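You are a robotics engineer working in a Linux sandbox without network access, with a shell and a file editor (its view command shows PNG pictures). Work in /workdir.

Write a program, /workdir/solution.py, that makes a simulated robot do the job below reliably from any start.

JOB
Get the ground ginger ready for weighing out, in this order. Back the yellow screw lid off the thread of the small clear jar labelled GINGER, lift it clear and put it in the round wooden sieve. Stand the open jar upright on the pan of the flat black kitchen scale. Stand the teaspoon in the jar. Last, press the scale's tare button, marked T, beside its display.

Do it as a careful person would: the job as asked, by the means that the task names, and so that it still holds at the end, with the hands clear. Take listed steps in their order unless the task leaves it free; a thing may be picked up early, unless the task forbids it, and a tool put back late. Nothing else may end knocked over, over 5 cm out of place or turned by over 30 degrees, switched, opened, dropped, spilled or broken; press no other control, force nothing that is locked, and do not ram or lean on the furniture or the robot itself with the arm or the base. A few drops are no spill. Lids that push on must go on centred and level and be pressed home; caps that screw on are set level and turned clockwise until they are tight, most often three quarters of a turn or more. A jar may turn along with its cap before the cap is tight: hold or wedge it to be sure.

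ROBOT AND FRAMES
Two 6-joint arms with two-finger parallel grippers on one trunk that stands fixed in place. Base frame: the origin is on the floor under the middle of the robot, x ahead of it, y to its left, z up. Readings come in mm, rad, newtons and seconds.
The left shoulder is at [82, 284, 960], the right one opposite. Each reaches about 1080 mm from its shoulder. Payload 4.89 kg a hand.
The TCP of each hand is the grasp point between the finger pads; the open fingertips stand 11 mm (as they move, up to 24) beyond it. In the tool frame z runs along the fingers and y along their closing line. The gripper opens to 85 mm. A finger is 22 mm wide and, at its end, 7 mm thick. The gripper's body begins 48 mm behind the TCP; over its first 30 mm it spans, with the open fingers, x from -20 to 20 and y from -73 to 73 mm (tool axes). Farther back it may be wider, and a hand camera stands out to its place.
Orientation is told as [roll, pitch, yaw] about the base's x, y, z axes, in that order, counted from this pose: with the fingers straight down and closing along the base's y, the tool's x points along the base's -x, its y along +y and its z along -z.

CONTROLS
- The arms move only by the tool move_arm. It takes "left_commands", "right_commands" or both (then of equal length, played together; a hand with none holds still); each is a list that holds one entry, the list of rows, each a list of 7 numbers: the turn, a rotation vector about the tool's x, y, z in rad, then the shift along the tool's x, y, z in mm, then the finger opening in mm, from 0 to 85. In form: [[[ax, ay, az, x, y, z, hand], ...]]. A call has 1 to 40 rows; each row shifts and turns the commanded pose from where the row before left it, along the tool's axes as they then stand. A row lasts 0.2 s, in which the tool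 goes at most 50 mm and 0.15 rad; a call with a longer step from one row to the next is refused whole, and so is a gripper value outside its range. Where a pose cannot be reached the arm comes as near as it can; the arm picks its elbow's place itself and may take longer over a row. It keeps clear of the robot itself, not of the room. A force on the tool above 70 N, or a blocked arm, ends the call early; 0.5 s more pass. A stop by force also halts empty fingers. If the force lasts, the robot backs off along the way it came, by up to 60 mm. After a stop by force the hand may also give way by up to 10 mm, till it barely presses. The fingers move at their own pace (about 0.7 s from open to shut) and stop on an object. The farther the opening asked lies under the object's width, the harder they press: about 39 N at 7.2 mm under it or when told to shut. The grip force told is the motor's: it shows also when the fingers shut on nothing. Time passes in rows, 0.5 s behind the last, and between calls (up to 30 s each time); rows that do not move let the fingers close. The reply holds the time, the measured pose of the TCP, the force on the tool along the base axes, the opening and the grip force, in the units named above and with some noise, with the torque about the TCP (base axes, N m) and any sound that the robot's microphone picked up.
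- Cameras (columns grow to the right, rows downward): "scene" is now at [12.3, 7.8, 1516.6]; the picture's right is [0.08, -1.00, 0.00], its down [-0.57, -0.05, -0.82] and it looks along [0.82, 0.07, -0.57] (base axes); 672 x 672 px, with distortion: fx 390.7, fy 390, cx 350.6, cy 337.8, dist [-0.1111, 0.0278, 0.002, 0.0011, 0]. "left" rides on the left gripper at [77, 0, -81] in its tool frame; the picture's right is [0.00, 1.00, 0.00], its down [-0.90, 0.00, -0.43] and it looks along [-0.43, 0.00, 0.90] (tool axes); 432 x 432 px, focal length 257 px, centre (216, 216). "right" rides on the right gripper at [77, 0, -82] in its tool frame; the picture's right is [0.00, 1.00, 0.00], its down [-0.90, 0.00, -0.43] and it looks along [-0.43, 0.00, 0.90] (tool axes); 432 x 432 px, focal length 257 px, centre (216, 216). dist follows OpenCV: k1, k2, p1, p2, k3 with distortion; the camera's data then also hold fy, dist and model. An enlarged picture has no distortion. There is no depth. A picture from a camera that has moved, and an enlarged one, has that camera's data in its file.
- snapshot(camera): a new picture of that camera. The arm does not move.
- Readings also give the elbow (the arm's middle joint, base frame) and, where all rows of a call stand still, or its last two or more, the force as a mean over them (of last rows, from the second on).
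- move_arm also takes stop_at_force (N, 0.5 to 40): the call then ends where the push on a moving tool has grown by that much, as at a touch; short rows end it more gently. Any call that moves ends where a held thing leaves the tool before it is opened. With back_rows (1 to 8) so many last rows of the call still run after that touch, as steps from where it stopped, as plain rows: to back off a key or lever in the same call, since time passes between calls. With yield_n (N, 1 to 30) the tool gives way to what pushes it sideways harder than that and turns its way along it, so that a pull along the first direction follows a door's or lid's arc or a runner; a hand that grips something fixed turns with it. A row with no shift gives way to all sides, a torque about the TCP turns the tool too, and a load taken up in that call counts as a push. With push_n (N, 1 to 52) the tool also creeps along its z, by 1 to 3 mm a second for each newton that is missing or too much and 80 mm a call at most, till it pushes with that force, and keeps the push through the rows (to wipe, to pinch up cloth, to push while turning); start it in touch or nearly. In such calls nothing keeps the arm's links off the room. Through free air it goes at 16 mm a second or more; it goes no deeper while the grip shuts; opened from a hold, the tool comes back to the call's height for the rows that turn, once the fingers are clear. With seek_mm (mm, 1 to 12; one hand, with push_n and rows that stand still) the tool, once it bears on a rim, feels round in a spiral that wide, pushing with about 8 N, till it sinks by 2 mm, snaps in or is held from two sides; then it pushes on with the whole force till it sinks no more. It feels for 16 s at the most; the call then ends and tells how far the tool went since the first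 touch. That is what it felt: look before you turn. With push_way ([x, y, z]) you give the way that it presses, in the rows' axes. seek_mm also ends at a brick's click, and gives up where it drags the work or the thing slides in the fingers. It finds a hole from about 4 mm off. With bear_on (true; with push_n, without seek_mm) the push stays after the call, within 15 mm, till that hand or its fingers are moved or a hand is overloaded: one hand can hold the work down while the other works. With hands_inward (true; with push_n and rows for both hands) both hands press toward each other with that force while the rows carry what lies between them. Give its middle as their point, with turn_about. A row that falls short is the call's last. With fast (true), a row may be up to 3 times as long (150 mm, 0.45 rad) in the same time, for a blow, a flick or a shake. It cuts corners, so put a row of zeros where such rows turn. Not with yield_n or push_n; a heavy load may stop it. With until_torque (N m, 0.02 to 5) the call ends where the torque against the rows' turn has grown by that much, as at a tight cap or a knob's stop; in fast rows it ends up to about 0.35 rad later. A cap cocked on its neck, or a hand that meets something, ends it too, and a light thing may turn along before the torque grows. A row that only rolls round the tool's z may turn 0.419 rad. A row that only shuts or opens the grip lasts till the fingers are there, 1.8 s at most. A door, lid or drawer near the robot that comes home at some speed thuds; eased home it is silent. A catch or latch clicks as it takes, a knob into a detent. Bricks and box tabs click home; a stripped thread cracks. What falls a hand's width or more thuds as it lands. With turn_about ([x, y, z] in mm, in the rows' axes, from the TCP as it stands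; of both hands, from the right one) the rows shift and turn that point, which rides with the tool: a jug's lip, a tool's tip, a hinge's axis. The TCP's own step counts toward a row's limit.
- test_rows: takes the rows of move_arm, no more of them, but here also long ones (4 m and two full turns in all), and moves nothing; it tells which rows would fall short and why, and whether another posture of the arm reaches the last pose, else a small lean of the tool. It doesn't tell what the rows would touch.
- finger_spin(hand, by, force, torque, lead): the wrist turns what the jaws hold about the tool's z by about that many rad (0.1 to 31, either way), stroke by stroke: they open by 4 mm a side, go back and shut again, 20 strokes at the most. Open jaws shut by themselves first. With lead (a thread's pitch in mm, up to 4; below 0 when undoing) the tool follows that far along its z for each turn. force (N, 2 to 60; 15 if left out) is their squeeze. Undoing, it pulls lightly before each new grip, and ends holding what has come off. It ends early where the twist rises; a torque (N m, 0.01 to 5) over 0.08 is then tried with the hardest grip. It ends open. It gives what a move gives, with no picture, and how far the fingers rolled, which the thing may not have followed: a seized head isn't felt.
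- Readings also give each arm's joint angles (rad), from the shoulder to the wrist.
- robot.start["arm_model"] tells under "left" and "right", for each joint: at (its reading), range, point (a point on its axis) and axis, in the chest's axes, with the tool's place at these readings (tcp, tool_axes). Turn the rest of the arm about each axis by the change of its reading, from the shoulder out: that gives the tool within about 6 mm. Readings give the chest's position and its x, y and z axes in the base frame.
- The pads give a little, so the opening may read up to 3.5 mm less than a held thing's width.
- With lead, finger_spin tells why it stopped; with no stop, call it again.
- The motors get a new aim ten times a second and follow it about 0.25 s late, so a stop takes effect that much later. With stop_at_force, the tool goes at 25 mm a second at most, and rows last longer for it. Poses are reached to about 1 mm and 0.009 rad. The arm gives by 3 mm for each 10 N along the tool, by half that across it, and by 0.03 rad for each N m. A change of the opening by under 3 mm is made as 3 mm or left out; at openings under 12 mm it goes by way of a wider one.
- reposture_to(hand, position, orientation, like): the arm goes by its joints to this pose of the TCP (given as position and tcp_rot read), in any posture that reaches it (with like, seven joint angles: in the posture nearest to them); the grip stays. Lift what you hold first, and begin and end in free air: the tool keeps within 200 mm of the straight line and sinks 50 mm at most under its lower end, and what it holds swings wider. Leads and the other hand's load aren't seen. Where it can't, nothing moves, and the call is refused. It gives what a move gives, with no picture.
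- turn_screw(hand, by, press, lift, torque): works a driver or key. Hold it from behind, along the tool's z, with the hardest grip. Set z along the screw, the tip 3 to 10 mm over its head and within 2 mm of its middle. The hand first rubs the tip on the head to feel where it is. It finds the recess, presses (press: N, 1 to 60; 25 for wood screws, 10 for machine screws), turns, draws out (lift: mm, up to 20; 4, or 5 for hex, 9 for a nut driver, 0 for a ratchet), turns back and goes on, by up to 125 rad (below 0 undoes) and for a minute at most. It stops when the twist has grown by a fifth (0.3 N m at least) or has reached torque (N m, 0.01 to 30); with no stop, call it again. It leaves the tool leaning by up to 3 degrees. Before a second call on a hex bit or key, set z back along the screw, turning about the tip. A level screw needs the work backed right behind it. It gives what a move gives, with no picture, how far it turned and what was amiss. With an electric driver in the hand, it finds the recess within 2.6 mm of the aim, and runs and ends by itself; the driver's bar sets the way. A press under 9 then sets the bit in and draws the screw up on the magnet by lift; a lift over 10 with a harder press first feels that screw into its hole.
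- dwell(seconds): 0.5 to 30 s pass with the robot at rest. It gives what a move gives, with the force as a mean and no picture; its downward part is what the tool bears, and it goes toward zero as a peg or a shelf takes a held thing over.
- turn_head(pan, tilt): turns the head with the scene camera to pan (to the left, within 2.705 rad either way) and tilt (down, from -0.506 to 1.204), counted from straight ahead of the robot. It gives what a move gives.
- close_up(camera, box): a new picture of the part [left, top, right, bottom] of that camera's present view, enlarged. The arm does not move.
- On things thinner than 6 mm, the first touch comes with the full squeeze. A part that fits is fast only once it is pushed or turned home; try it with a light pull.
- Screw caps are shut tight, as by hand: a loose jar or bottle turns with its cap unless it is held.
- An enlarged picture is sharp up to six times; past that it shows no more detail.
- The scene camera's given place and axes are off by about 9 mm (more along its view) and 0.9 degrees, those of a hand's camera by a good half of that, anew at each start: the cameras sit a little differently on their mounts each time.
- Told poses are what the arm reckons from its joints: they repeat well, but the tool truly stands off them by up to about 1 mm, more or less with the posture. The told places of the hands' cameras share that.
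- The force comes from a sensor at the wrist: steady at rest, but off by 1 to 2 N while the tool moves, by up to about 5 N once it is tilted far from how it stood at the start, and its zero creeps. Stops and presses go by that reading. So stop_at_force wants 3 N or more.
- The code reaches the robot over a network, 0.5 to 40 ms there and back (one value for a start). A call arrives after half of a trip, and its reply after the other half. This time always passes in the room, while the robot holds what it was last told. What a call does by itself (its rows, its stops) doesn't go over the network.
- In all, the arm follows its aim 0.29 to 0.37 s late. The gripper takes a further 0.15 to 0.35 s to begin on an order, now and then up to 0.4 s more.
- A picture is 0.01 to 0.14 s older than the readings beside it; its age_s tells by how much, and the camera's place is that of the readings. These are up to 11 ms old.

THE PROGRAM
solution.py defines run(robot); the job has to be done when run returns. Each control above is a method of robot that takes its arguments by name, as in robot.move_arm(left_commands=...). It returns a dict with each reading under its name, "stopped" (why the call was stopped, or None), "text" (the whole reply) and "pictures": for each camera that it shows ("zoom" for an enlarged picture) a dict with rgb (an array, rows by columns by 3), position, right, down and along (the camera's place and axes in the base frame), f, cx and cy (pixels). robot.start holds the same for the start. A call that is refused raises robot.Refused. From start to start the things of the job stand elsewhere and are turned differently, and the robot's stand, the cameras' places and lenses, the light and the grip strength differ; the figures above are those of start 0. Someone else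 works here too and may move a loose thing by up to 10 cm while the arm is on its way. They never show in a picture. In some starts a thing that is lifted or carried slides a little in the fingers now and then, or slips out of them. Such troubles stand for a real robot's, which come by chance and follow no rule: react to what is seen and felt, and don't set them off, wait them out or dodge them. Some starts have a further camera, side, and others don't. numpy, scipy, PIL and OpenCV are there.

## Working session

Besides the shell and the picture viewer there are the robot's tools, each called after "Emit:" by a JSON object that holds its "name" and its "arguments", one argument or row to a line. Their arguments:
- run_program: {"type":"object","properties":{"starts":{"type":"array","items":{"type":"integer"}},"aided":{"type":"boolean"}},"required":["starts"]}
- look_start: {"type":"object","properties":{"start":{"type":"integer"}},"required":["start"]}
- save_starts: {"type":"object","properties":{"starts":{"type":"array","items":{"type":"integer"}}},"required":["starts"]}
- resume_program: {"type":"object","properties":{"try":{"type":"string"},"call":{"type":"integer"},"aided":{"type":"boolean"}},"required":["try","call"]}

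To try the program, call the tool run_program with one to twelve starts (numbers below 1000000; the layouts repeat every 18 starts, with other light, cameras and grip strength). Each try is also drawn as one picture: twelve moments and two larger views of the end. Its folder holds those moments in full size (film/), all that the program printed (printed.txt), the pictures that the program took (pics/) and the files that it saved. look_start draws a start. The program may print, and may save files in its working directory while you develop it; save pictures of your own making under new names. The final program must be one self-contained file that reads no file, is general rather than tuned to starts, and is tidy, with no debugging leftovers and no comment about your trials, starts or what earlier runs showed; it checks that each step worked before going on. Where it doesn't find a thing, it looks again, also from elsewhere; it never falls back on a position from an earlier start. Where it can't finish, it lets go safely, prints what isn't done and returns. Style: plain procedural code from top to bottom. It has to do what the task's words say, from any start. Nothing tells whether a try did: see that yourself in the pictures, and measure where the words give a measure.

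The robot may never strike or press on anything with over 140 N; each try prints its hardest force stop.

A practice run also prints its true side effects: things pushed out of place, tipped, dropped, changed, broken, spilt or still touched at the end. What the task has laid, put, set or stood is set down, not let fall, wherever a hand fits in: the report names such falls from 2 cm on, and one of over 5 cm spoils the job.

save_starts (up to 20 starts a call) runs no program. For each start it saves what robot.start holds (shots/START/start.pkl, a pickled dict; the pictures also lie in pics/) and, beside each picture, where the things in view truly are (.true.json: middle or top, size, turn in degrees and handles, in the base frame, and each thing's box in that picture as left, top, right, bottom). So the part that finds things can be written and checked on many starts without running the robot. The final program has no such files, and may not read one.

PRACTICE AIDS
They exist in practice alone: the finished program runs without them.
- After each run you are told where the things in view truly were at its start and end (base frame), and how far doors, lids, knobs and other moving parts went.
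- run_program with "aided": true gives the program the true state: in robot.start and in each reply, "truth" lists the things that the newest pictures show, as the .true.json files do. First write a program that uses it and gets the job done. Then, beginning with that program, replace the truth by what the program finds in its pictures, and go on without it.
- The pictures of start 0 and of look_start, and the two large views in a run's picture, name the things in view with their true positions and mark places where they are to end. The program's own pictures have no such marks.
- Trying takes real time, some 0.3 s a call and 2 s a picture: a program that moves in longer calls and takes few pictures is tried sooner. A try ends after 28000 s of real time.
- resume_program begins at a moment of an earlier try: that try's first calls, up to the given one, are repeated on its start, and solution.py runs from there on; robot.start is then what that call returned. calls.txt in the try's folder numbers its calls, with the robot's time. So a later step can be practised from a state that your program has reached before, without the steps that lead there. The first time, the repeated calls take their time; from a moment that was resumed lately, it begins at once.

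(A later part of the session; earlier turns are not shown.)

Emit:
{"name": "run_program", "arguments": {
  "starts": [19,20,21,23,24,25,27,28,29,30,31,32],
  "aided": true
}}

```text
start 19: the program ran to its end; ended at 21 s after 15 calls; force stops 0; side effects: none; picture: runs/009_start19/film.png
truly, at the start (base frame, mm): ginger jar middle [800.0, 111.0, 950.0], turned -102.0 degrees; screw lid of the ginger jar middle [800.0, 111.0, 996.0], turned -102.0 degrees; drum sieve middle [894.0, 320.0, 931.0], turned 6.0 degrees; kitchen scale pan top [768.0, -50.0, 918.0], turned -90.0 degrees; teaspoon middle [671.0, 130.0, 907.0], turned -116.0 degrees; kitchen scale tare button middle [664.0, -105.0, 919.0], slid to -0.0 (shut 0.0, open 2.0); sponge middle [650.0, 330.0, 916.0]
truly, at the end (base frame, mm): ginger jar middle [800.0, 111.0, 950.0], turned -102.0 degrees; screw lid of the ginger jar middle [800.0, 111.0, 996.0], turned -102.0 degrees; drum sieve middle [894.0, 320.0, 931.0], turned 6.0 degrees; kitchen scale pan top [768.0, -50.0, 918.0], turned -90.0 degrees; teaspoon middle [671.0, 130.0, 907.0], turned -116.0 degrees; kitchen scale tare button middle [664.0, -105.0, 919.0], slid to -0.0 (shut 0.0, open 2.0); sponge middle [650.0, 330.0, 916.0]; rubber stamp middle [820.0, 470.0, 939.0], turned -80.0 degrees; mug middle [680.0, -330.0, 947.0], turned -160.0 degrees; funnel middle [1020.0, 130.0, 962.0], turned 20.0 degrees; batch card middle [650.0, 520.0, 901.0], turned -88.0 degrees; root powder jar middle [1040.0, 200.0, 1460.0], turned -90.0 degrees; desk fan vanes middle [915.0, 663.0, 1165.0], turned to 0.0 degrees (shut 0.0, open 180.0); kitchen scale middle [750.0, -50.0, 909.0], turned -90.0 degrees; desk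 fan middle [955.0, 648.0, 1099.0], turned -110.0 degrees; screw lid of the root powder jar middle [1040.0, 200.0, 1506.0], turned -90.0 degrees
truly, parts that move: kitchen scale tare button slides from 0 (shut) to 2 (open) mm: -0 at the start, -0 to -0 on the way, -0 at the end; kettle lid turns from 0 (shut) to 82 (open) degrees: -0 at the start, -0 to -0 on the way, -0 at the end; desk fan vanes turns from 0 (shut) to 180 (open) degrees: 0 at the start, 0 to 0 on the way, 0 at the end
go left [ 600  340 1230] err [0.4 0.3 0.7] [ 0.002 -0.    -0.002] None [] F [0.5, 0.1, -0.3] w 85.0 t 1.5 wall 1.5
go right [ 700 -120 1150] err [ 0.5 -0.3 -0.1] [-0.005 -0.003 -0.002] None [] F [-0.7, -0.1, 0.3] w 85.0 t 7.6 wall 1.7
go right [ 600  -40 1170] err [ 0.1 -0.1  0.6] [-0.004  0.007  0.002] None [] F [-0.7, 0.2, 0.3] w 85.0 t 10.2 wall 2.4
go right [ 520 -300 1200] err [-0.3  0.3 -0.2] [ 0.004 -0.001 -0.001] None [] F [-1.5, 0.5, 1.6] w 85.0 t 12.3 wall 2.2
go left [ 690  260 1190] err [ 0.2 -0.3 -0.2] [0.003 0.002 0.002] None [] F [0.1, 0.3, -0.5] w 85.0 t 15.6 wall 3.4
go left [ 700  130 1150] err [ 0.   0.6 -0.1] [ 0.002 -0.    -0.   ] None [] F [-0.6, 0.3, -0.1] w 85.0 t 19.1 wall 3.2
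go left [ 800  280 1160] err [0.3 0.2 0.7] [-0.004  0.002  0.003] None [] F [-0.7, 0.4, -1.1] w 85.0 t 20.8 wall 1.7

start 20: the program ran to its end; ended at 21 s after 15 calls; force stops 0; side effects: none; picture: runs/009_start20/film.png
truly, at the start (base frame, mm): ginger jar middle [821.0, 183.0, 950.0], turned 77.0 degrees; screw lid of the ginger jar middle [821.0, 183.0, 996.0], turned 77.0 degrees; drum sieve middle [997.0, 291.0, 931.0], turned 169.0 degrees; kitchen scale pan top [768.0, -100.0, 918.0], turned -90.0 degrees; teaspoon middle [683.0, 131.0, 907.0], turned 119.0 degrees; kitchen scale tare button middle [664.0, -155.0, 919.0], slid to -0.0 (shut 0.0, open 2.0); sponge middle [650.0, 280.0, 916.0]
truly, at the end (base frame, mm): ginger jar middle [821.0, 183.0, 950.0], turned 77.0 degrees; screw lid of the ginger jar middle [821.0, 183.0, 996.0], turned 77.0 degrees; drum sieve middle [997.0, 291.0, 931.0], turned 169.0 degrees; kitchen scale pan top [768.0, -100.0, 918.0], turned -90.0 degrees; teaspoon middle [683.0, 131.0, 907.0], turned 119.0 degrees; kitchen scale tare button middle [664.0, -155.0, 919.0], slid to -0.0 (shut 0.0, open 2.0); rubber stamp middle [820.0, 420.0, 939.0], turned -80.0 degrees; sponge middle [650.0, 280.0, 916.0]; mug middle [680.0, -380.0, 947.0], turned -160.0 degrees; desk fan vanes middle [915.0, 613.0, 1165.0], turned to 0.0 degrees (shut 0.0, open 180.0); batch card middle [650.0, 470.0, 901.0], turned -88.0 degrees; funnel middle [1020.0, 80.0, 962.0], turned 20.0 degrees; desk fan middle [955.0, 598.0, 1099.0], turned -110.0 degrees; root powder jar middle [1040.0, 150.0, 1460.0], turned -90.0 degrees; desk fan speed dial middle [889.0, 622.0, 947.0], turned to 0.0 degrees (shut 0.0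, open 120.0); top drawer middle [785.0, 450.0, 779.0], slid to 0.0 (shut 0.0, open 455.0)
truly, parts that move: kitchen scale tare button slides from 0 (shut) to 2 (open) mm: -0 at the start, -0 to -0 on the way, -0 at the end; desk fan vanes turns from 0 (shut) to 180 (open) degrees: 0 at the start, 0 to 0 on the way, 0 at the end; desk fan speed dial turns from 0 (shut) to 120 (open) degrees: 0 at the start, 0 to 0 on the way, 0 at the end; top drawer slides from 0 (shut) to 455 (open) mm: 0 at the start, 0 to 0 on the way, 0 at the end
go left [ 600  340 1230] err [0.  0.5 0.5] [ 0.002  0.003 -0.   ] None [] F [-0.6, 0.8, 0.4] w 85.1 t 1.9 wall 2.1
go right [ 700 -120 1150] err [ 0.8 -0.1 -0.2] [-0.004  0.001 -0.001] None [] F [0.1, -1.4, -1.4] w 85.1 t 8.1 wall 1.8
go right [ 600  -40 1170] err [-0.6  0.2  0.1] [ 0.001  0.    -0.   ] None [] F [0.9, -1.6, -1.8] w 85.1 t 10.6 wall 2.2
go right [ 520 -300 1200] err [-0.9  0.  -1.1] [-0.     0.004  0.002] None [] F [1.9, -1.3, -1.3] w 85.1 t 12.9 wall 2.2
go left [ 690  260 1190] err [-0.5 -0.4 -0.4] [-0.002  0.004 -0.004] None [] F [-1.2, 0.5, 0.7] w 85.1 t 16.2 wall 3.7
go left [ 700  130 1150] err [-0.4  0.1  0.5] [-0.006 -0.001  0.002] None [] F [0.3, 0.3, -0.1] w 85.1 t 19.7 wall 3.5
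go left [ 800  280 1160] err [-0.2  0.5 -0.4] [-0.004  0.    -0.001] None [] F [0.3, 0.9, 0.6] w 85.1 t 21.4 wall 1.7

start 21: the program ran to its end; ended at 20 s after 15 calls; force stops 0; side effects: none; picture: runs/009_start21/film.png
truly, at the start (base frame, mm): ginger jar middle [765.0, 198.0, 950.0], turned -93.0 degrees; screw lid of the ginger jar middle [765.0, 198.0, 996.0], turned -93.0 degrees; drum sieve middle [988.0, 250.0, 931.0], turned -6.0 degrees; kitchen scale pan top [768.0, -150.0, 918.0], turned -90.0 degrees; teaspoon middle [740.0, 1.0, 907.0], turned 36.0 degrees; phone stand middle [-1510.0, 1580.0, 895.0], turned -174.0 degrees; kitchen scale tare button middle [664.0, -205.0, 919.0], slid to -0.0 (shut 0.0, open 2.0); sponge middle [650.0, 230.0, 916.0]; batch card middle [650.0, 420.0, 901.0], turned -88.0 degrees
truly, at the end (base frame, mm): ginger jar middle [765.0, 198.0, 950.0], turned -93.0 degrees; screw lid of the ginger jar middle [765.0, 198.0, 996.0], turned -93.0 degrees; drum sieve middle [988.0, 250.0, 931.0], turned -6.0 degrees; kitchen scale pan top [768.0, -150.0, 918.0], turned -90.0 degrees; teaspoon middle [740.0, 1.0, 907.0], turned 36.0 degrees; phone stand middle [-1510.0, 1580.0, 895.0], turned -174.0 degrees; kitchen scale tare button middle [664.0, -205.0, 919.0], slid to -0.0 (shut 0.0, open 2.0); rubber stamp middle [820.0, 370.0, 939.0], turned -80.0 degrees; sponge middle [650.0, 230.0, 916.0]; desk fan vanes middle [915.0, 563.0, 1165.0], turned to 0.0 degrees (shut 0.0, open 180.0); batch card middle [650.0, 420.0, 901.0], turned -88.0 degrees; mug middle [680.0, -430.0, 947.0], turned -160.0 degrees; desk fan middle [955.0, 548.0, 1099.0], turned -110.0 degrees; desk fan plug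 middle [1138.0, 360.0, 1030.0], turned -90.0 degrees; desk fan speed dial middle [889.0, 572.0, 947.0], turned to 0.0 degrees (shut 0.0, open 120.0); kitchen scale middle [750.0, -150.0, 909.0], turned -90.0 degrees
truly, parts that move: kitchen scale tare button slides from 0 (shut) to 2 (open) mm: -0 at the start, -0 to -0 on the way, -0 at the end; desk fan vanes turns from 0 (shut) to 180 (open) degrees: 0 at the start, 0 to 0 on the way, 0 at the end; lid of the ink pad turns from 0 (shut) to 180 (open) degrees: 180 at the start, 180 to 180 on the way, 180 at the end; desk fan speed dial turns from 0 (shut) to 120 (open) degrees: 0 at the start, 0 to 0 on the way, 0 at the end
go left [ 600  340 1230] err [-0.1  0.7  0.1] [ 0.     0.005 -0.002] None [] F [0.3, 0.1, 0.1] w 85.3 t 1.4 wall 1.5
go right [ 700 -120 1150] err [ 0.6 -1.  -0.1] [-0.008  0.     0.005] None [] F [0.4, -0.1, -0.3] w 85.3 t 7.4 wall 1.5
go right [ 600  -40 1170] err [ 0.4 -0.4 -0.5] [-0.004  0.005 -0.001] None [] F [-0.2, -0.4, -0.3] w 85.3 t 9.8 wall 2.3
go right [ 520 -300 1200] err [ 0.3 -0.3  0.1] [ 0.006 -0.003 -0.002] None [] F [-1.0, 0.3, -0.1] w 85.3 t 11.8 wall 1.8
go left [ 690  260 1190] err [ 0.8 -0.6  0. ] [0.003 0.    0.003] None [] F [0.3, 0.7, -0.3] w 85.3 t 15.0 wall 3.2
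go left [ 700  130 1150] err [ 0.6  0.8 -0.1] [ 0.006  0.004 -0.005] None [] F [0.7, 0.0, -1.6] w 85.3 t 18.4 wall 2.8
go left [ 800  280 1160] err [ 0.4  0.  -1. ] [-0.003 -0.002  0.004] None [] F [0.9, 0.3, -1.5] w 85.3 t 20.1 wall 1.6

start 23: the program ran to its end; ended at 21 s after 15 calls; force stops 0; side effects: none; picture: runs/009_start23/film.png
truly, at the start (base frame, mm): ginger jar middle [832.0, 81.0, 950.0], turned -123.0 degrees; screw lid of the ginger jar middle [832.0, 81.0, 996.0], turned -123.0 degrees; drum sieve middle [930.0, 230.0, 931.0], turned 0.0 degrees; kitchen scale pan top [768.0, -150.0, 918.0], turned -90.0 degrees; teaspoon middle [617.0, 27.0, 907.0], turned 121.0 degrees; phone stand middle [-1518.0, 1534.0, 895.0], turned -173.0 degrees; kitchen scale tare button middle [664.0, -205.0, 919.0], slid to -0.0 (shut 0.0, open 2.0); sponge middle [650.0, 230.0, 916.0]; batch card middle [650.0, 420.0, 901.0], turned -88.0 degrees
truly, at the end (base frame, mm): ginger jar middle [832.0, 81.0, 950.0], turned -123.0 degrees; screw lid of the ginger jar middle [832.0, 81.0, 996.0], turned -123.0 degrees; drum sieve middle [930.0, 230.0, 931.0], turned 0.0 degrees; kitchen scale pan top [768.0, -150.0, 918.0], turned -90.0 degrees; teaspoon middle [617.0, 27.0, 907.0], turned 121.0 degrees; phone stand middle [-1518.0, 1534.0, 895.0], turned -173.0 degrees; kitchen scale tare button middle [664.0, -205.0, 919.0], slid to -0.0 (shut 0.0, open 2.0); rubber stamp middle [820.0, 370.0, 939.0], turned -80.0 degrees; sponge middle [650.0, 230.0, 916.0]; desk fan vanes middle [915.0, 563.0, 1165.0], turned to 0.0 degrees (shut 0.0, open 180.0); batch card middle [650.0, 420.0, 901.0], turned -88.0 degrees; mug middle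 [680.0, -430.0, 947.0], turned -160.0 degrees; desk fan middle [955.0, 548.0, 1099.0], turned -110.0 degrees; desk fan plug middle [1138.0, 360.0, 1030.0], turned -90.0 degrees; desk fan speed dial middle [889.0, 572.0, 947.0], turned to 0.0 degrees (shut 0.0, open 120.0); kitchen scale middle [750.0, -150.0, 909.0], turned -90.0 degrees
truly, parts that move: kitchen scale tare button slides from 0 (shut) to 2 (open) mm: -0 at the start, -0 to -0 on the way, -0 at the end; desk fan vanes turns from 0 (shut) to 180 (open) degrees: 0 at the start, 0 to 0 on the way, 0 at the end; lid of the ink pad turns from 0 (shut) to 180 (open) degrees: 180 at the start, 180 to 180 on the way, 180 at the end; desk fan speed dial turns from 0 (shut) to 120 (open) degrees: 0 at the start, 0 to 0 on the way, 0 at the end
go left [ 600  340 1230] err [ 0.6  0.5 -0.3] [-0.     0.002  0.002] None [] F [0.1, 0.2, -0.8] w 85.1 t 1.6 wall 1.3
go right [ 700 -120 1150] err [0.  0.4 0.8] [-0.002  0.002  0.004] None [] F [1.4, -1.4, -0.8] w 85.1 t 7.7 wall 1.5
go right [ 600  -40 1170] err [-0.3 -1.   0.6] [0.003 0.004 0.001] None [] F [1.2, -1.3, -0.5] w 85.1 t 10.2 wall 1.8
go right [ 520 -300 1200] err [-0.1 -0.1 -0.2] [ 0.001 -0.    -0.005] None [] F [0.3, -1.6, -0.4] w 85.1 t 12.3 wall 1.8
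go left [ 690  260 1190] err [-0.3  0.2  0.9] [ 0.002 -0.007  0.   ] None [] F [-0.2, 0.1, -0.4] w 85.1 t 15.5 wall 2.8
go left [ 700  130 1150] err [ 0.  -0.2 -0.7] [0.004 0.004 0.002] None [] F [0.0, -0.4, 0.2] w 85.1 t 19.0 wall 2.2
go left [ 800  280 1160] err [-0.3  1.1 -0.1] [ 0.002 -0.006 -0.003] None [] F [0.1, -1.0, 0.6] w 85.1 t 20.7 wall 1.4

start 24: the program ran to its end; ended at 22 s after 15 calls; force stops 0; side effects: none; picture: runs/009_start24/film.png
truly, at the start (base frame, mm): ginger jar middle [659.0, 49.0, 950.0], turned 14.0 degrees; screw lid of the ginger jar middle [659.0, 49.0, 996.0], turned 14.0 degrees; drum sieve middle [873.0, 268.0, 931.0], turned -96.0 degrees; kitchen scale pan top [768.0, -100.0, 918.0], turned -90.0 degrees; teaspoon middle [640.0, 120.0, 907.0], turned 0.0 degrees; phone stand middle [-1337.0, 1820.0, 895.0], turned 155.0 degrees; kitchen scale tare button middle [664.0, -155.0, 919.0], slid to -0.0 (shut 0.0, open 2.0); mug middle [680.0, -380.0, 947.0], turned -160.0 degrees
truly, at the end (base frame, mm): ginger jar middle [659.0, 49.0, 950.0], turned 14.0 degrees; screw lid of the ginger jar middle [659.0, 49.0, 996.0], turned 14.0 degrees; drum sieve middle [873.0, 268.0, 931.0], turned -96.0 degrees; kitchen scale pan top [768.0, -100.0, 918.0], turned -90.0 degrees; teaspoon middle [640.0, 120.0, 907.0], turned 0.0 degrees; phone stand middle [-1337.0, 1820.0, 895.0], turned 155.0 degrees; kitchen scale tare button middle [664.0, -155.0, 919.0], slid to -0.0 (shut 0.0, open 2.0); rubber stamp middle [820.0, 420.0, 939.0], turned -80.0 degrees; sponge middle [650.0, 280.0, 916.0]; mug middle [680.0, -380.0, 947.0], turned -160.0 degrees; desk fan vanes middle [915.0, 613.0, 1165.0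], turned to 0.0 degrees (shut 0.0, open 180.0); batch card middle [650.0, 470.0, 901.0], turned -88.0 degrees; funnel middle [1020.0, 80.0, 962.0], turned 20.0 degrees; desk fan plug middle [1138.0, 410.0, 1030.0], turned -90.0 degrees; desk fan middle [955.0, 598.0, 1099.0], turned -110.0 degrees; root powder jar middle [1040.0, 150.0, 1460.0], turned -90.0 degrees
truly, parts that move: kitchen scale tare button slides from 0 (shut) to 2 (open) mm: -0 at the start, -0 to -0 on the way, -0 at the end; desk fan vanes turns from 0 (shut) to 180 (open) degrees: 0 at the start, 0 to 0 on the way, 0 at the end
go left [ 600  340 1230] err [-0.1  0.4  0.5] [ 0.005 -0.002  0.005] None [] F [-0.5, 0.0, 0.2] w 85.2 t 2.3 wall 1.7
go right [ 700 -120 1150] err [1.  0.3 0.4] [-0.005  0.004  0.003] None [] F [0.6, -2.0, -1.7] w 85.2 t 8.5 wall 1.4
go right [ 600  -40 1170] err [-0.2 -0.7 -0.9] [-0.002  0.002 -0.003] None [] F [1.6, -2.4, -2.8] w 85.2 t 11.0 wall 1.5
go right [ 520 -300 1200] err [-0.3 -0.2  0.1] [ 0.006 -0.     0.002] None [] F [1.2, -2.1, -3.4] w 85.2 t 13.1 wall 1.4
go left [ 690  260 1190] err [ 1.1 -0.3 -0.4] [ 0.004  0.005 -0.002] None [] F [-0.7, 0.1, -0.5] w 85.2 t 16.4 wall 3.3
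go left [ 700  130 1150] err [-0.3  0.4  0.2] [ 0.001 -0.    -0.002] None [] F [-0.7, 2.0, -0.1] w 85.2 t 19.9 wall 2.7
go left [ 800  280 1160] err [-0.2  0.6  0.7] [-0.003  0.002 -0.002] None [] F [-1.3, 2.5, -0.1] w 85.2 t 21.6 wall 1.3

start 25: the program ran to its end; ended at 21 s after 15 calls; force stops 0; side effects: none; picture: runs/009_start25/film.png
truly, at the start (base frame, mm): ginger jar middle [819.0, 314.0, 950.0], turned 15.0 degrees; screw lid of the ginger jar middle [819.0, 314.0, 996.0], turned 15.0 degrees; drum sieve middle [980.0, 330.0, 931.0], turned 0.0 degrees; kitchen scale pan top [818.0, -50.0, 918.0], turned -90.0 degrees; teaspoon middle [858.0, 101.0, 907.0], turned 175.0 degrees; phone stand middle [-1492.0, 1845.0, 895.0], turned -151.0 degrees; kitchen scale tare button middle [714.0, -105.0, 919.0], slid to -0.0 (shut 0.0, open 2.0)
truly, at the end (base frame, mm): ginger jar middle [819.0, 314.0, 950.0], turned 15.0 degrees; screw lid of the ginger jar middle [819.0, 314.0, 996.0], turned 15.0 degrees; drum sieve middle [980.0, 330.0, 931.0], turned 0.0 degrees; kitchen scale pan top [818.0, -50.0, 918.0], turned -90.0 degrees; teaspoon middle [858.0, 101.0, 907.0], turned 175.0 degrees; phone stand middle [-1492.0, 1845.0, 895.0], turned -151.0 degrees; kitchen scale tare button middle [714.0, -105.0, 919.0], slid to -0.0 (shut 0.0, open 2.0); sponge middle [700.0, 330.0, 916.0]; rubber stamp middle [870.0, 470.0, 939.0], turned -80.0 degrees; mug middle [730.0, -330.0, 947.0], turned -160.0 degrees; batch card middle [700.0, 520.0, 901.0], turned -88.0 degrees; funnel middle [1070.0, 130.0, 962.0], turned 20.0 degrees; kitchen scale middle [800.0, -50.0, 909.0], turned -90.0 degrees; desk fan vanes middle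 [965.0, 663.0, 1165.0], turned to 0.0 degrees (shut 0.0, open 180.0); root powder jar middle [1090.0, 200.0, 1460.0], turned -90.0 degrees; desk fan middle [1005.0, 648.0, 1099.0], turned -110.0 degrees
truly, parts that move: kitchen scale tare button slides from 0 (shut) to 2 (open) mm: -0 at the start, -0 to -0 on the way, -0 at the end; desk fan vanes turns from 0 (shut) to 180 (open) degrees: 0 at the start, 0 to 0 on the way, 0 at the end
go left [ 600  340 1230] err [ 0.3 -0.2  0. ] [ 0.    -0.002  0.004] None [] F [0.5, 0.5, 0.5] w 85.1 t 1.7 wall 1.7
go right [ 700 -120 1150] err [ 0.1 -0.8 -1.4] [-0.008 -0.004 -0.001] None [] F [1.9, -1.4, -0.2] w 85.1 t 8.0 wall 1.7
go right [ 600  -40 1170] err [0.6 0.5 0. ] [-0.004  0.005 -0.002] None [] F [2.3, -2.1, 0.6] w 85.1 t 10.5 wall 2.4
go right [ 520 -300 1200] err [-0.2 -0.1  0.5] [ 0.001 -0.003  0.003] None [] F [1.0, -2.0, -0.6] w 85.1 t 12.6 wall 2.3
go left [ 690  260 1190] err [-0.5  0.5 -0.3] [ 0.     0.003 -0.005] None [] F [-0.1, 0.5, 0.0] w 85.1 t 15.9 wall 3.9
go left [ 700  130 1150] err [ 0.2 -0.2  0.9] [-0.002 -0.    -0.002] None [] F [0.5, 1.0, 0.9] w 85.1 t 19.5 wall 3.3
go left [ 800  280 1160] err [ 0.1 -0.3 -1. ] [-0.004 -0.005  0.003] None [] F [1.3, 1.1, 0.6] w 85.1 t 21.2 wall 1.7

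start 27: the program ran to its end; ended at 21 s after 15 calls; force stops 0; side effects: none; picture: runs/009_start27/film.png
truly, at the start (base frame, mm): ginger jar middle [823.0, 118.0, 950.0], turned -132.0 degrees; screw lid of the ginger jar middle [823.0, 118.0, 996.0], turned -132.0 degrees; drum sieve middle [930.0, 280.0, 931.0], turned 0.0 degrees; kitchen scale pan top [768.0, -100.0, 918.0], turned -90.0 degrees; teaspoon middle [648.0, 85.0, 907.0], turned 4.0 degrees; phone stand middle [-1379.0, 1818.0, 895.0], turned 100.0 degrees; kitchen scale tare button middle [664.0, -155.0, 919.0], slid to -0.0 (shut 0.0, open 2.0); mug middle [680.0, -380.0, 947.0], turned -160.0 degrees; sponge middle [650.0, 280.0, 916.0]; kitchen scale middle [750.0, -100.0, 909.0], turned -90.0 degrees
truly, at the end (base frame, mm): ginger jar middle [823.0, 118.0, 950.0], turned -132.0 degrees; screw lid of the ginger jar middle [823.0, 118.0, 996.0], turned -132.0 degrees; drum sieve middle [930.0, 280.0, 931.0], turned 0.0 degrees; kitchen scale pan top [768.0, -100.0, 918.0], turned -90.0 degrees; teaspoon middle [648.0, 85.0, 907.0], turned 4.0 degrees; phone stand middle [-1379.0, 1818.0, 895.0], turned 100.0 degrees; kitchen scale tare button middle [664.0, -155.0, 919.0], slid to -0.0 (shut 0.0, open 2.0); rubber stamp middle [820.0, 420.0, 939.0], turned -80.0 degrees; sponge middle [650.0, 280.0, 916.0]; mug middle [680.0, -380.0, 947.0], turned -160.0 degrees; desk fan vanes middle [915.0, 613.0, 1165.0], turned to 0.0 degrees (shut 0.0, open 180.0); batch card middle [650.0, 470.0, 901.0], turned -88.0 degrees; funnel middle [1020.0, 80.0, 962.0], turned 20.0 degrees; desk fan plug middle [1138.0, 410.0, 1030.0], turned -90.0 degrees; desk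 fan middle [955.0, 598.0, 1099.0], turned -110.0 degrees; root powder jar middle [1040.0, 150.0, 1460.0], turned -90.0 degrees
truly, parts that move: kitchen scale tare button slides from 0 (shut) to 2 (open) mm: -0 at the start, -0 to -0 on the way, -0 at the end; desk fan vanes turns from 0 (shut) to 180 (open) degrees: 0 at the start, 0 to 0 on the way, 0 at the end
go left [ 600  340 1230] err [-0.1  0.   0.4] [0.005 0.004 0.004] None [] F [0.3, -0.4, 0.8] w 85.0 t 1.9 wall 1.9
go right [ 700 -120 1150] err [-0.9  0.9  0. ] [-0.004 -0.005 -0.   ] None [] F [-0.2, 0.7, -0.1] w 85.0 t 7.9 wall 1.8
go right [ 600  -40 1170] err [ 0.6  0.2 -0.1] [-0.006  0.008  0.002] None [] F [0.3, 1.1, -1.0] w 85.0 t 10.4 wall 2.1
go right [ 520 -300 1200] err [ 0.9 -0.5  0.5] [ 0.007 -0.    -0.   ] None [] F [0.1, 1.1, -1.2] w 85.0 t 12.4 wall 1.7
go left [ 690  260 1190] err [-0.3  0.4  0.2] [ 0.     0.007 -0.002] None [] F [0.1, 0.1, -0.1] w 85.0 t 15.7 wall 3.3
go left [ 700  130 1150] err [-0.1 -0.7  0.4] [-0.    -0.     0.004] None [] F [0.8, 0.0, 0.0] w 85.0 t 19.1 wall 3.1
go left [ 800  280 1160] err [-0.5  0.8 -0.8] [-0.004 -0.004 -0.007] None [] F [0.4, 0.4, 0.0] w 85.0 t 20.8 wall 1.4

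start 28: the program ran to its end; ended at 21 s after 15 calls; force stops 0; side effects: none; picture: runs/009_start28/film.png
truly, at the start (base frame, mm): ginger jar middle [838.0, 72.0, 950.0], turned -69.0 degrees; screw lid of the ginger jar middle [838.0, 72.0, 996.0], turned -69.0 degrees; drum sieve middle [930.0, 230.0, 931.0], turned 0.0 degrees; kitchen scale pan top [768.0, -150.0, 918.0], turned -90.0 degrees; teaspoon middle [672.0, 78.0, 907.0], turned 139.0 degrees; phone stand middle [-1437.0, 1667.0, 895.0], turned 57.0 degrees; kitchen scale tare button middle [664.0, -205.0, 919.0], slid to -0.0 (shut 0.0, open 2.0); sponge middle [650.0, 230.0, 916.0]; kitchen scale middle [750.0, -150.0, 909.0], turned -90.0 degrees
truly, at the end (base frame, mm): ginger jar middle [838.0, 72.0, 950.0], turned -69.0 degrees; screw lid of the ginger jar middle [838.0, 72.0, 996.0], turned -69.0 degrees; drum sieve middle [930.0, 230.0, 931.0], turned 0.0 degrees; kitchen scale pan top [768.0, -150.0, 918.0], turned -90.0 degrees; teaspoon middle [672.0, 78.0, 907.0], turned 139.0 degrees; phone stand middle [-1437.0, 1667.0, 895.0], turned 57.0 degrees; kitchen scale tare button middle [664.0, -205.0, 919.0], slid to -0.0 (shut 0.0, open 2.0); rubber stamp middle [820.0, 370.0, 939.0], turned -80.0 degrees; sponge middle [650.0, 230.0, 916.0]; desk fan vanes middle [915.0, 563.0, 1165.0], turned to 0.0 degrees (shut 0.0, open 180.0); batch card middle [650.0, 420.0, 901.0], turned -88.0 degrees; mug middle [680.0, -430.0, 947.0], turned -160.0 degrees; desk fan middle [955.0, 548.0, 1099.0], turned -110.0 degrees; desk fan plug middle [1138.0, 360.0, 1030.0], turned -90.0 degrees; desk fan speed dial middle [889.0, 572.0, 947.0], turned to 0.0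 degrees (shut 0.0, open 120.0); kitchen scale middle [750.0, -150.0, 909.0], turned -90.0 degrees
truly, parts that move: kitchen scale tare button slides from 0 (shut) to 2 (open) mm: -0 at the start, -0 to -0 on the way, -0 at the end; desk fan vanes turns from 0 (shut) to 180 (open) degrees: 0 at the start, 0 to 0 on the way, 0 at the end; lid of the ink pad turns from 0 (shut) to 180 (open) degrees: 180 at the start, 180 to 180 on the way, 180 at the end; desk fan speed dial turns from 0 (shut) to 120 (open) degrees: 0 at the start, 0 to 0 on the way, 0 at the end
go left [ 600  340 1230] err [0.7 0.9 0.4] [0.004 0.    0.002] None [] F [0.0, -0.2, -0.1] w 85.1 t 1.9 wall 2.0
go right [ 700 -120 1150] err [ 0.  -0.5 -0.7] [-0.009 -0.     0.004] None [] F [1.5, 0.9, 0.8] w 85.1 t 8.0 wall 1.6
go right [ 600  -40 1170] err [-1.2 -1.3 -0.4] [-0.005  0.004 -0.008] None [] F [1.6, 1.0, 0.5] w 85.1 t 10.4 wall 2.1
go right [ 520 -300 1200] err [ 1.6 -0.6 -0.4] [ 0.01  -0.003  0.002] None [] F [1.8, 1.1, 0.1] w 85.1 t 12.5 wall 1.9
go left [ 690  260 1190] err [ 0.   0.3 -0.6] [0.003 0.    0.003] None [] F [0.3, -0.4, 0.1] w 85.1 t 15.7 wall 3.4
go left [ 700  130 1150] err [ 0.3  0.3 -0.2] [ 0.004  0.002 -0.005] None [] F [-0.4, 0.0, 0.1] w 85.1 t 19.2 wall 2.9
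go left [ 800  280 1160] err [ 0.6 -0.3  0.8] [-0.001  0.002  0.004] None [] F [-0.6, 0.4, 0.2] w 85.1 t 20.8 wall 1.6

start 29: the program ran to its end; ended at 21 s after 15 calls; force stops 0; side effects: none; picture: runs/009_start29/film.png
truly, at the start (base frame, mm): ginger jar middle [681.0, 94.0, 950.0], turned -156.0 degrees; screw lid of the ginger jar middle [681.0, 94.0, 996.0], turned -156.0 degrees; drum sieve middle [980.0, 230.0, 931.0], turned 0.0 degrees; kitchen scale pan top [818.0, -150.0, 918.0], turned -90.0 degrees; teaspoon middle [803.0, -2.0, 907.0], turned -2.0 degrees; phone stand middle [-1371.0, 1587.0, 895.0], turned -106.0 degrees; kitchen scale tare button middle [714.0, -205.0, 919.0], slid to -0.0 (shut 0.0, open 2.0)
truly, at the end (base frame, mm): ginger jar middle [681.0, 94.0, 950.0], turned -156.0 degrees; screw lid of the ginger jar middle [681.0, 94.0, 996.0], turned -156.0 degrees; drum sieve middle [980.0, 230.0, 931.0], turned 0.0 degrees; kitchen scale pan top [818.0, -150.0, 918.0], turned -90.0 degrees; teaspoon middle [803.0, -2.0, 907.0], turned -2.0 degrees; phone stand middle [-1371.0, 1587.0, 895.0], turned -106.0 degrees; kitchen scale tare button middle [714.0, -205.0, 919.0], slid to -0.0 (shut 0.0, open 2.0); rubber stamp middle [870.0, 370.0, 939.0], turned -80.0 degrees; sponge middle [700.0, 230.0, 916.0]; batch card middle [700.0, 420.0, 901.0], turned -88.0 degrees; desk fan vanes middle [965.0, 563.0, 1165.0], turned to 0.0 degrees (shut 0.0, open 180.0); mug middle [730.0, -430.0, 947.0], turned -160.0 degrees; desk fan middle [1005.0, 548.0, 1099.0], turned -110.0 degrees; desk fan speed dial middle [939.0, 572.0, 947.0], turned to 0.0 degrees (shut 0.0, open 120.0); top drawer middle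 [835.0, 400.0, 779.0], slid to 0.0 (shut 0.0, open 455.0); desk fan plug middle [1188.0, 360.0, 1030.0], turned -90.0 degrees
truly, parts that move: kitchen scale tare button slides from 0 (shut) to 2 (open) mm: -0 at the start, -0 to -0 on the way, -0 at the end; desk fan vanes turns from 0 (shut) to 180 (open) degrees: 0 at the start, 0 to 0 on the way, 0 at the end; desk fan speed dial turns from 0 (shut) to 120 (open) degrees: 0 at the start, 0 to 0 on the way, 0 at the end; lid of the ink pad turns from 0 (shut) to 180 (open) degrees: 180 at the start, 180 to 180 on the way, 180 at the end; top drawer slides from 0 (shut) to 455 (open) mm: 0 at the start, 0 to 0 on the way, 0 at the end
go left [ 600  340 1230] err [-0.5 -0.3  0. ] [0.007 0.004 0.003] None [] F [0.0, -1.6, 0.4] w 85.2 t 2.2 wall 2.1
go right [ 700 -120 1150] err [-0.1  0.9  0.5] [-0.003  0.002  0.   ] None [] F [0.8, -2.0, 0.6] w 85.2 t 8.3 wall 1.8
go right [ 600  -40 1170] err [ 0.4 -1.4  0.7] [ 0.003 -0.001  0.004] None [] F [1.0, -2.3, 0.6] w 85.2 t 10.7 wall 2.4
go right [ 520 -300 1200] err [-0.1  0.3 -0.6] [ 0.004  0.004 -0.003] None [] F [0.6, -1.3, 1.0] w 85.2 t 12.8 wall 1.9
go left [ 690  260 1190] err [ 0.4  0.2 -0.3] [ 0.002  0.007 -0.   ] None [] F [-0.3, 0.1, -0.3] w 85.2 t 16.0 wall 3.9
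go left [ 700  130 1150] err [-0.2  0.  -0.2] [-0.001  0.005 -0.002] None [] F [-0.1, 0.0, 0.6] w 85.2 t 19.4 wall 3.0
go left [ 800  280 1160] err [-0.3  0.4  0.2] [ 0.002  0.    -0.003] None [] F [0.7, -0.1, 0.8] w 85.2 t 21.1 wall 1.7

start 30: the program ran to its end; ended at 21 s after 15 calls; force stops 0; side effects: none; picture: runs/009_start30/film.png
truly, at the start (base frame, mm): ginger jar middle [870.0, 86.0, 950.0], turned 180.0 degrees; screw lid of the ginger jar middle [870.0, 86.0, 996.0], turned 180.0 degrees; drum sieve middle [1030.0, 278.0, 931.0], turned 169.0 degrees; kitchen scale pan top [818.0, -100.0, 918.0], turned -90.0 degrees; teaspoon middle [721.0, 163.0, 907.0], turned 16.0 degrees; phone stand middle [-1441.0, 1659.0, 895.0], turned 108.0 degrees; kitchen scale tare button middle [714.0, -155.0, 919.0], slid to -0.0 (shut 0.0, open 2.0); sponge middle [700.0, 280.0, 916.0]
truly, at the end (base frame, mm): ginger jar middle [870.0, 86.0, 950.0], turned 180.0 degrees; screw lid of the ginger jar middle [870.0, 86.0, 996.0], turned 180.0 degrees; drum sieve middle [1030.0, 278.0, 931.0], turned 169.0 degrees; kitchen scale pan top [818.0, -100.0, 918.0], turned -90.0 degrees; teaspoon middle [721.0, 163.0, 907.0], turned 16.0 degrees; phone stand middle [-1441.0, 1659.0, 895.0], turned 108.0 degrees; kitchen scale tare button middle [714.0, -155.0, 919.0], slid to -0.0 (shut 0.0, open 2.0); sponge middle [700.0, 280.0, 916.0]; rubber stamp middle [870.0, 420.0, 939.0], turned -80.0 degrees; batch card middle [700.0, 470.0, 901.0], turned -88.0 degrees; mug middle [730.0, -380.0, 947.0], turned -160.0 degrees; desk fan vanes middle [965.0, 613.0, 1165.0], turned to 0.0 degrees (shut 0.0, open 180.0); funnel middle [1070.0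, 80.0, 962.0], turned 20.0 degrees; desk fan middle [1005.0, 598.0, 1099.0], turned -110.0 degrees; desk fan plug middle [1188.0, 410.0, 1030.0], turned -90.0 degrees; desk fan speed dial middle [939.0, 622.0, 947.0], turned to 0.0 degrees (shut 0.0, open 120.0)
truly, parts that move: kitchen scale tare button slides from 0 (shut) to 2 (open) mm: -0 at the start, -0 to -0 on the way, -0 at the end; desk fan vanes turns from 0 (shut) to 180 (open) degrees: 0 at the start, 0 to 0 on the way, 0 at the end; desk fan speed dial turns from 0 (shut) to 120 (open) degrees: 0 at the start, 0 to 0 on the way, 0 at the end
go left [ 600  340 1230] err [ 0.2 -0.3  0. ] [-0.002  0.    -0.003] None [] F [-0.1, 0.1, 0.0] w 85.1 t 1.5 wall 1.5
go right [ 700 -120 1150] err [ 0.2 -0.1 -0.4] [-0.006 -0.002  0.003] None [] F [-1.9, -0.1, -0.4] w 85.1 t 7.7 wall 1.7
go right [ 600  -40 1170] err [-0.1 -0.5  0.4] [ 0.     0.005 -0.001] None [] F [-2.0, 0.5, -1.0] w 85.1 t 10.2 wall 2.3
go right [ 520 -300 1200] err [-0.5  0.3 -0.6] [ 0.003 -0.002  0.001] None [] F [-3.0, 1.7, -0.3] w 85.1 t 12.3 wall 2.0
go left [ 690  260 1190] err [-0.4 -0.4  0. ] [0.001 0.    0.004] None [] F [0.0, 0.3, -0.2] w 85.1 t 15.6 wall 3.8
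go left [ 700  130 1150] err [ 0.3  0.3 -0.4] [-0.001 -0.    -0.003] None [] F [0.6, 1.5, 0.5] w 85.1 t 19.1 wall 3.3
go left [ 800  280 1160] err [-0.3 -0.2  0. ] [-0.003  0.    -0.001] None [] F [0.8, 2.0, 0.8] w 85.1 t 20.8 wall 1.7

start 31: the program ran to its end; ended at 21 s after 15 calls; force stops 0; side effects: none; picture: runs/009_start31/film.png
truly, at the start (base frame, mm): ginger jar middle [780.0, 99.0, 950.0], turned 134.0 degrees; screw lid of the ginger jar middle [780.0, 99.0, 996.0], turned 134.0 degrees; drum sieve middle [956.0, 356.0, 931.0], turned 1.0 degrees; kitchen scale pan top [768.0, -50.0, 918.0], turned -90.0 degrees; teaspoon middle [751.0, 301.0, 907.0], turned -67.0 degrees; phone stand middle [-1458.0, 1720.0, 895.0], turned 138.0 degrees; kitchen scale tare button middle [664.0, -105.0, 919.0], slid to -0.0 (shut 0.0, open 2.0); mug middle [680.0, -330.0, 947.0], turned -160.0 degrees; kitchen scale middle [750.0, -50.0, 909.0], turned -90.0 degrees
truly, at the end (base frame, mm): ginger jar middle [780.0, 99.0, 950.0], turned 134.0 degrees; screw lid of the ginger jar middle [780.0, 99.0, 996.0], turned 134.0 degrees; drum sieve middle [956.0, 356.0, 931.0], turned 1.0 degrees; kitchen scale pan top [768.0, -50.0, 918.0], turned -90.0 degrees; teaspoon middle [751.0, 301.0, 907.0], turned -67.0 degrees; phone stand middle [-1458.0, 1720.0, 895.0], turned 138.0 degrees; kitchen scale tare button middle [664.0, -105.0, 919.0], slid to -0.0 (shut 0.0, open 2.0); sponge middle [650.0, 330.0, 916.0]; rubber stamp middle [820.0, 470.0, 939.0], turned -80.0 degrees; mug middle [680.0, -330.0, 947.0], turned -160.0 degrees; funnel middle [1020.0, 130.0, 962.0], turned 20.0 degrees; batch card middle [650.0, 520.0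, 901.0], turned -88.0 degrees; root powder jar middle [1040.0, 200.0, 1460.0], turned -90.0 degrees; desk fan vanes middle [915.0, 663.0, 1165.0], turned to 0.0 degrees (shut 0.0, open 180.0); kitchen scale middle [750.0, -50.0, 909.0], turned -90.0 degrees; desk fan middle [955.0, 648.0, 1099.0], turned -110.0 degrees
truly, parts that move: kitchen scale tare button slides from 0 (shut) to 2 (open) mm: -0 at the start, -0 to -0 on the way, -0 at the end; kettle lid turns from 0 (shut) to 82 (open) degrees: -0 at the start, -0 to -0 on the way, -0 at the end; desk fan vanes turns from 0 (shut) to 180 (open) degrees: 0 at the start, 0 to 0 on the way, 0 at the end
go left [ 600  340 1230] err [ 0.2 -0.3  0.2] [-0.002  0.005 -0.   ] None [] F [0.4, -0.7, 0.1] w 85.0 t 1.9 wall 1.8
go right [ 700 -120 1150] err [ 0.   0.1 -1.1] [-0.004 -0.007  0.004] None [] F [-1.6, 0.6, -1.8] w 85.0 t 8.0 wall 1.2
go right [ 600  -40 1170] err [-0.1 -0.2  0.7] [-0.001  0.005  0.003] None [] F [-1.9, 0.9, -1.6] w 85.0 t 10.6 wall 1.7
go right [ 520 -300 1200] err [0.  0.2 0.4] [ 0.004 -0.    -0.001] None [] F [-2.2, 0.8, -2.0] w 85.0 t 12.6 wall 1.3
go left [ 690  260 1190] err [-0.8 -0.2  0.3] [-0.005  0.002  0.005] None [] F [-0.5, -0.1, 0.5] w 85.0 t 15.8 wall 2.4
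go left [ 700  130 1150] err [ 1.2  0.4 -0.5] [-0.001 -0.005 -0.002] None [] F [-0.4, 0.3, -1.8] w 85.0 t 19.3 wall 2.2
go left [ 800  280 1160] err [-0.6 -0.3  0.2] [0.001 0.001 0.001] None [] F [-0.8, 0.7, -1.7] w 85.0 t 20.9 wall 1.0

start 32: the program ran to its end; ended at 22 s after 15 calls; force stops 0; side effects: none; picture: runs/009_start32/film.png
truly, at the start (base frame, mm): ginger jar middle [761.0, 161.0, 950.0], turned -40.0 degrees; screw lid of the ginger jar middle [761.0, 161.0, 996.0], turned -40.0 degrees; drum sieve middle [1013.0, 230.0, 931.0], turned 11.0 degrees; kitchen scale pan top [768.0, -150.0, 918.0], turned -90.0 degrees; teaspoon middle [648.0, 11.0, 907.0], turned -135.0 degrees; phone stand middle [-1446.0, 1490.0, 895.0], turned 96.0 degrees; kitchen scale tare button middle [664.0, -205.0, 919.0], slid to -0.0 (shut 0.0, open 2.0)
truly, at the end (base frame, mm): ginger jar middle [761.0, 161.0, 950.0], turned -40.0 degrees; screw lid of the ginger jar middle [761.0, 161.0, 996.0], turned -40.0 degrees; drum sieve middle [1013.0, 230.0, 931.0], turned 11.0 degrees; kitchen scale pan top [768.0, -150.0, 918.0], turned -90.0 degrees; teaspoon middle [648.0, 11.0, 907.0], turned -135.0 degrees; phone stand middle [-1446.0, 1490.0, 895.0], turned 96.0 degrees; kitchen scale tare button middle [664.0, -205.0, 919.0], slid to -0.0 (shut 0.0, open 2.0); rubber stamp middle [820.0, 370.0, 939.0], turned -80.0 degrees; sponge middle [650.0, 230.0, 916.0]; desk fan vanes middle [915.0, 563.0, 1165.0], turned to 0.0 degrees (shut 0.0, open 180.0); batch card middle [650.0, 420.0, 901.0], turned -88.0 degrees; mug middle [680.0, -430.0, 947.0], turned -160.0 degrees; desk fan middle [955.0, 548.0, 1099.0], turned -110.0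 degrees; desk fan plug middle [1138.0, 360.0, 1030.0], turned -90.0 degrees; desk fan speed dial middle [889.0, 572.0, 947.0], turned to 0.0 degrees (shut 0.0, open 120.0); kitchen scale middle [750.0, -150.0, 909.0], turned -90.0 degrees
truly, parts that move: kitchen scale tare button slides from 0 (shut) to 2 (open) mm: -0 at the start, -0 to -0 on the way, -0 at the end; desk fan vanes turns from 0 (shut) to 180 (open) degrees: 0 at the start, 0 to 0 on the way, 0 at the end; lid of the ink pad turns from 0 (shut) to 180 (open) degrees: 180 at the start, 180 to 180 on the way, 180 at the end; desk fan speed dial turns from 0 (shut) to 120 (open) degrees: 0 at the start, 0 to 0 on the way, 0 at the end; top drawer slides from 0 (shut) to 455 (open) mm: 0 at the start, 0 to 0 on the way, 0 at the end
go left [ 600  340 1230] err [0.  0.  0.1] [ 0.002 -0.    -0.   ] None [] F [-0.1, 0.0, 0.4] w 85.2 t 2.3 wall 1.9
go right [ 700 -120 1150] err [ 0.4 -0.5 -1.2] [-0.005 -0.005  0.002] None [] F [-2.7, -3.2, 1.7] w 85.2 t 8.5 wall 1.3
go right [ 600  -40 1170] err [-0.2  0.1  0.6] [-0.007  0.003 -0.002] None [] F [-3.0, -3.2, 1.1] w 85.2 t 10.9 wall 1.8
go right [ 520 -300 1200] err [ 0.1  0.  -0.8] [ 0.006 -0.    -0.002] None [] F [-2.8, -3.3, -0.2] w 85.2 t 13.0 wall 1.4
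go left [ 690  260 1190] err [-0.8  0.2  0.4] [0.005 0.005 0.002] None [] F [-0.5, 0.2, 0.4] w 85.2 t 16.2 wall 3.0
go left [ 700  130 1150] err [ 1.5 -0.2  0.1] [ 0.003 -0.    -0.003] None [] F [1.0, 1.4, -0.3] w 85.2 t 19.7 wall 2.3
go left [ 800  280 1160] err [ 0.1  0.1 -0.2] [-0.004  0.003 -0.001] None [] F [1.3, 1.4, -0.1] w 85.2 t 21.5 wall 1.5
```

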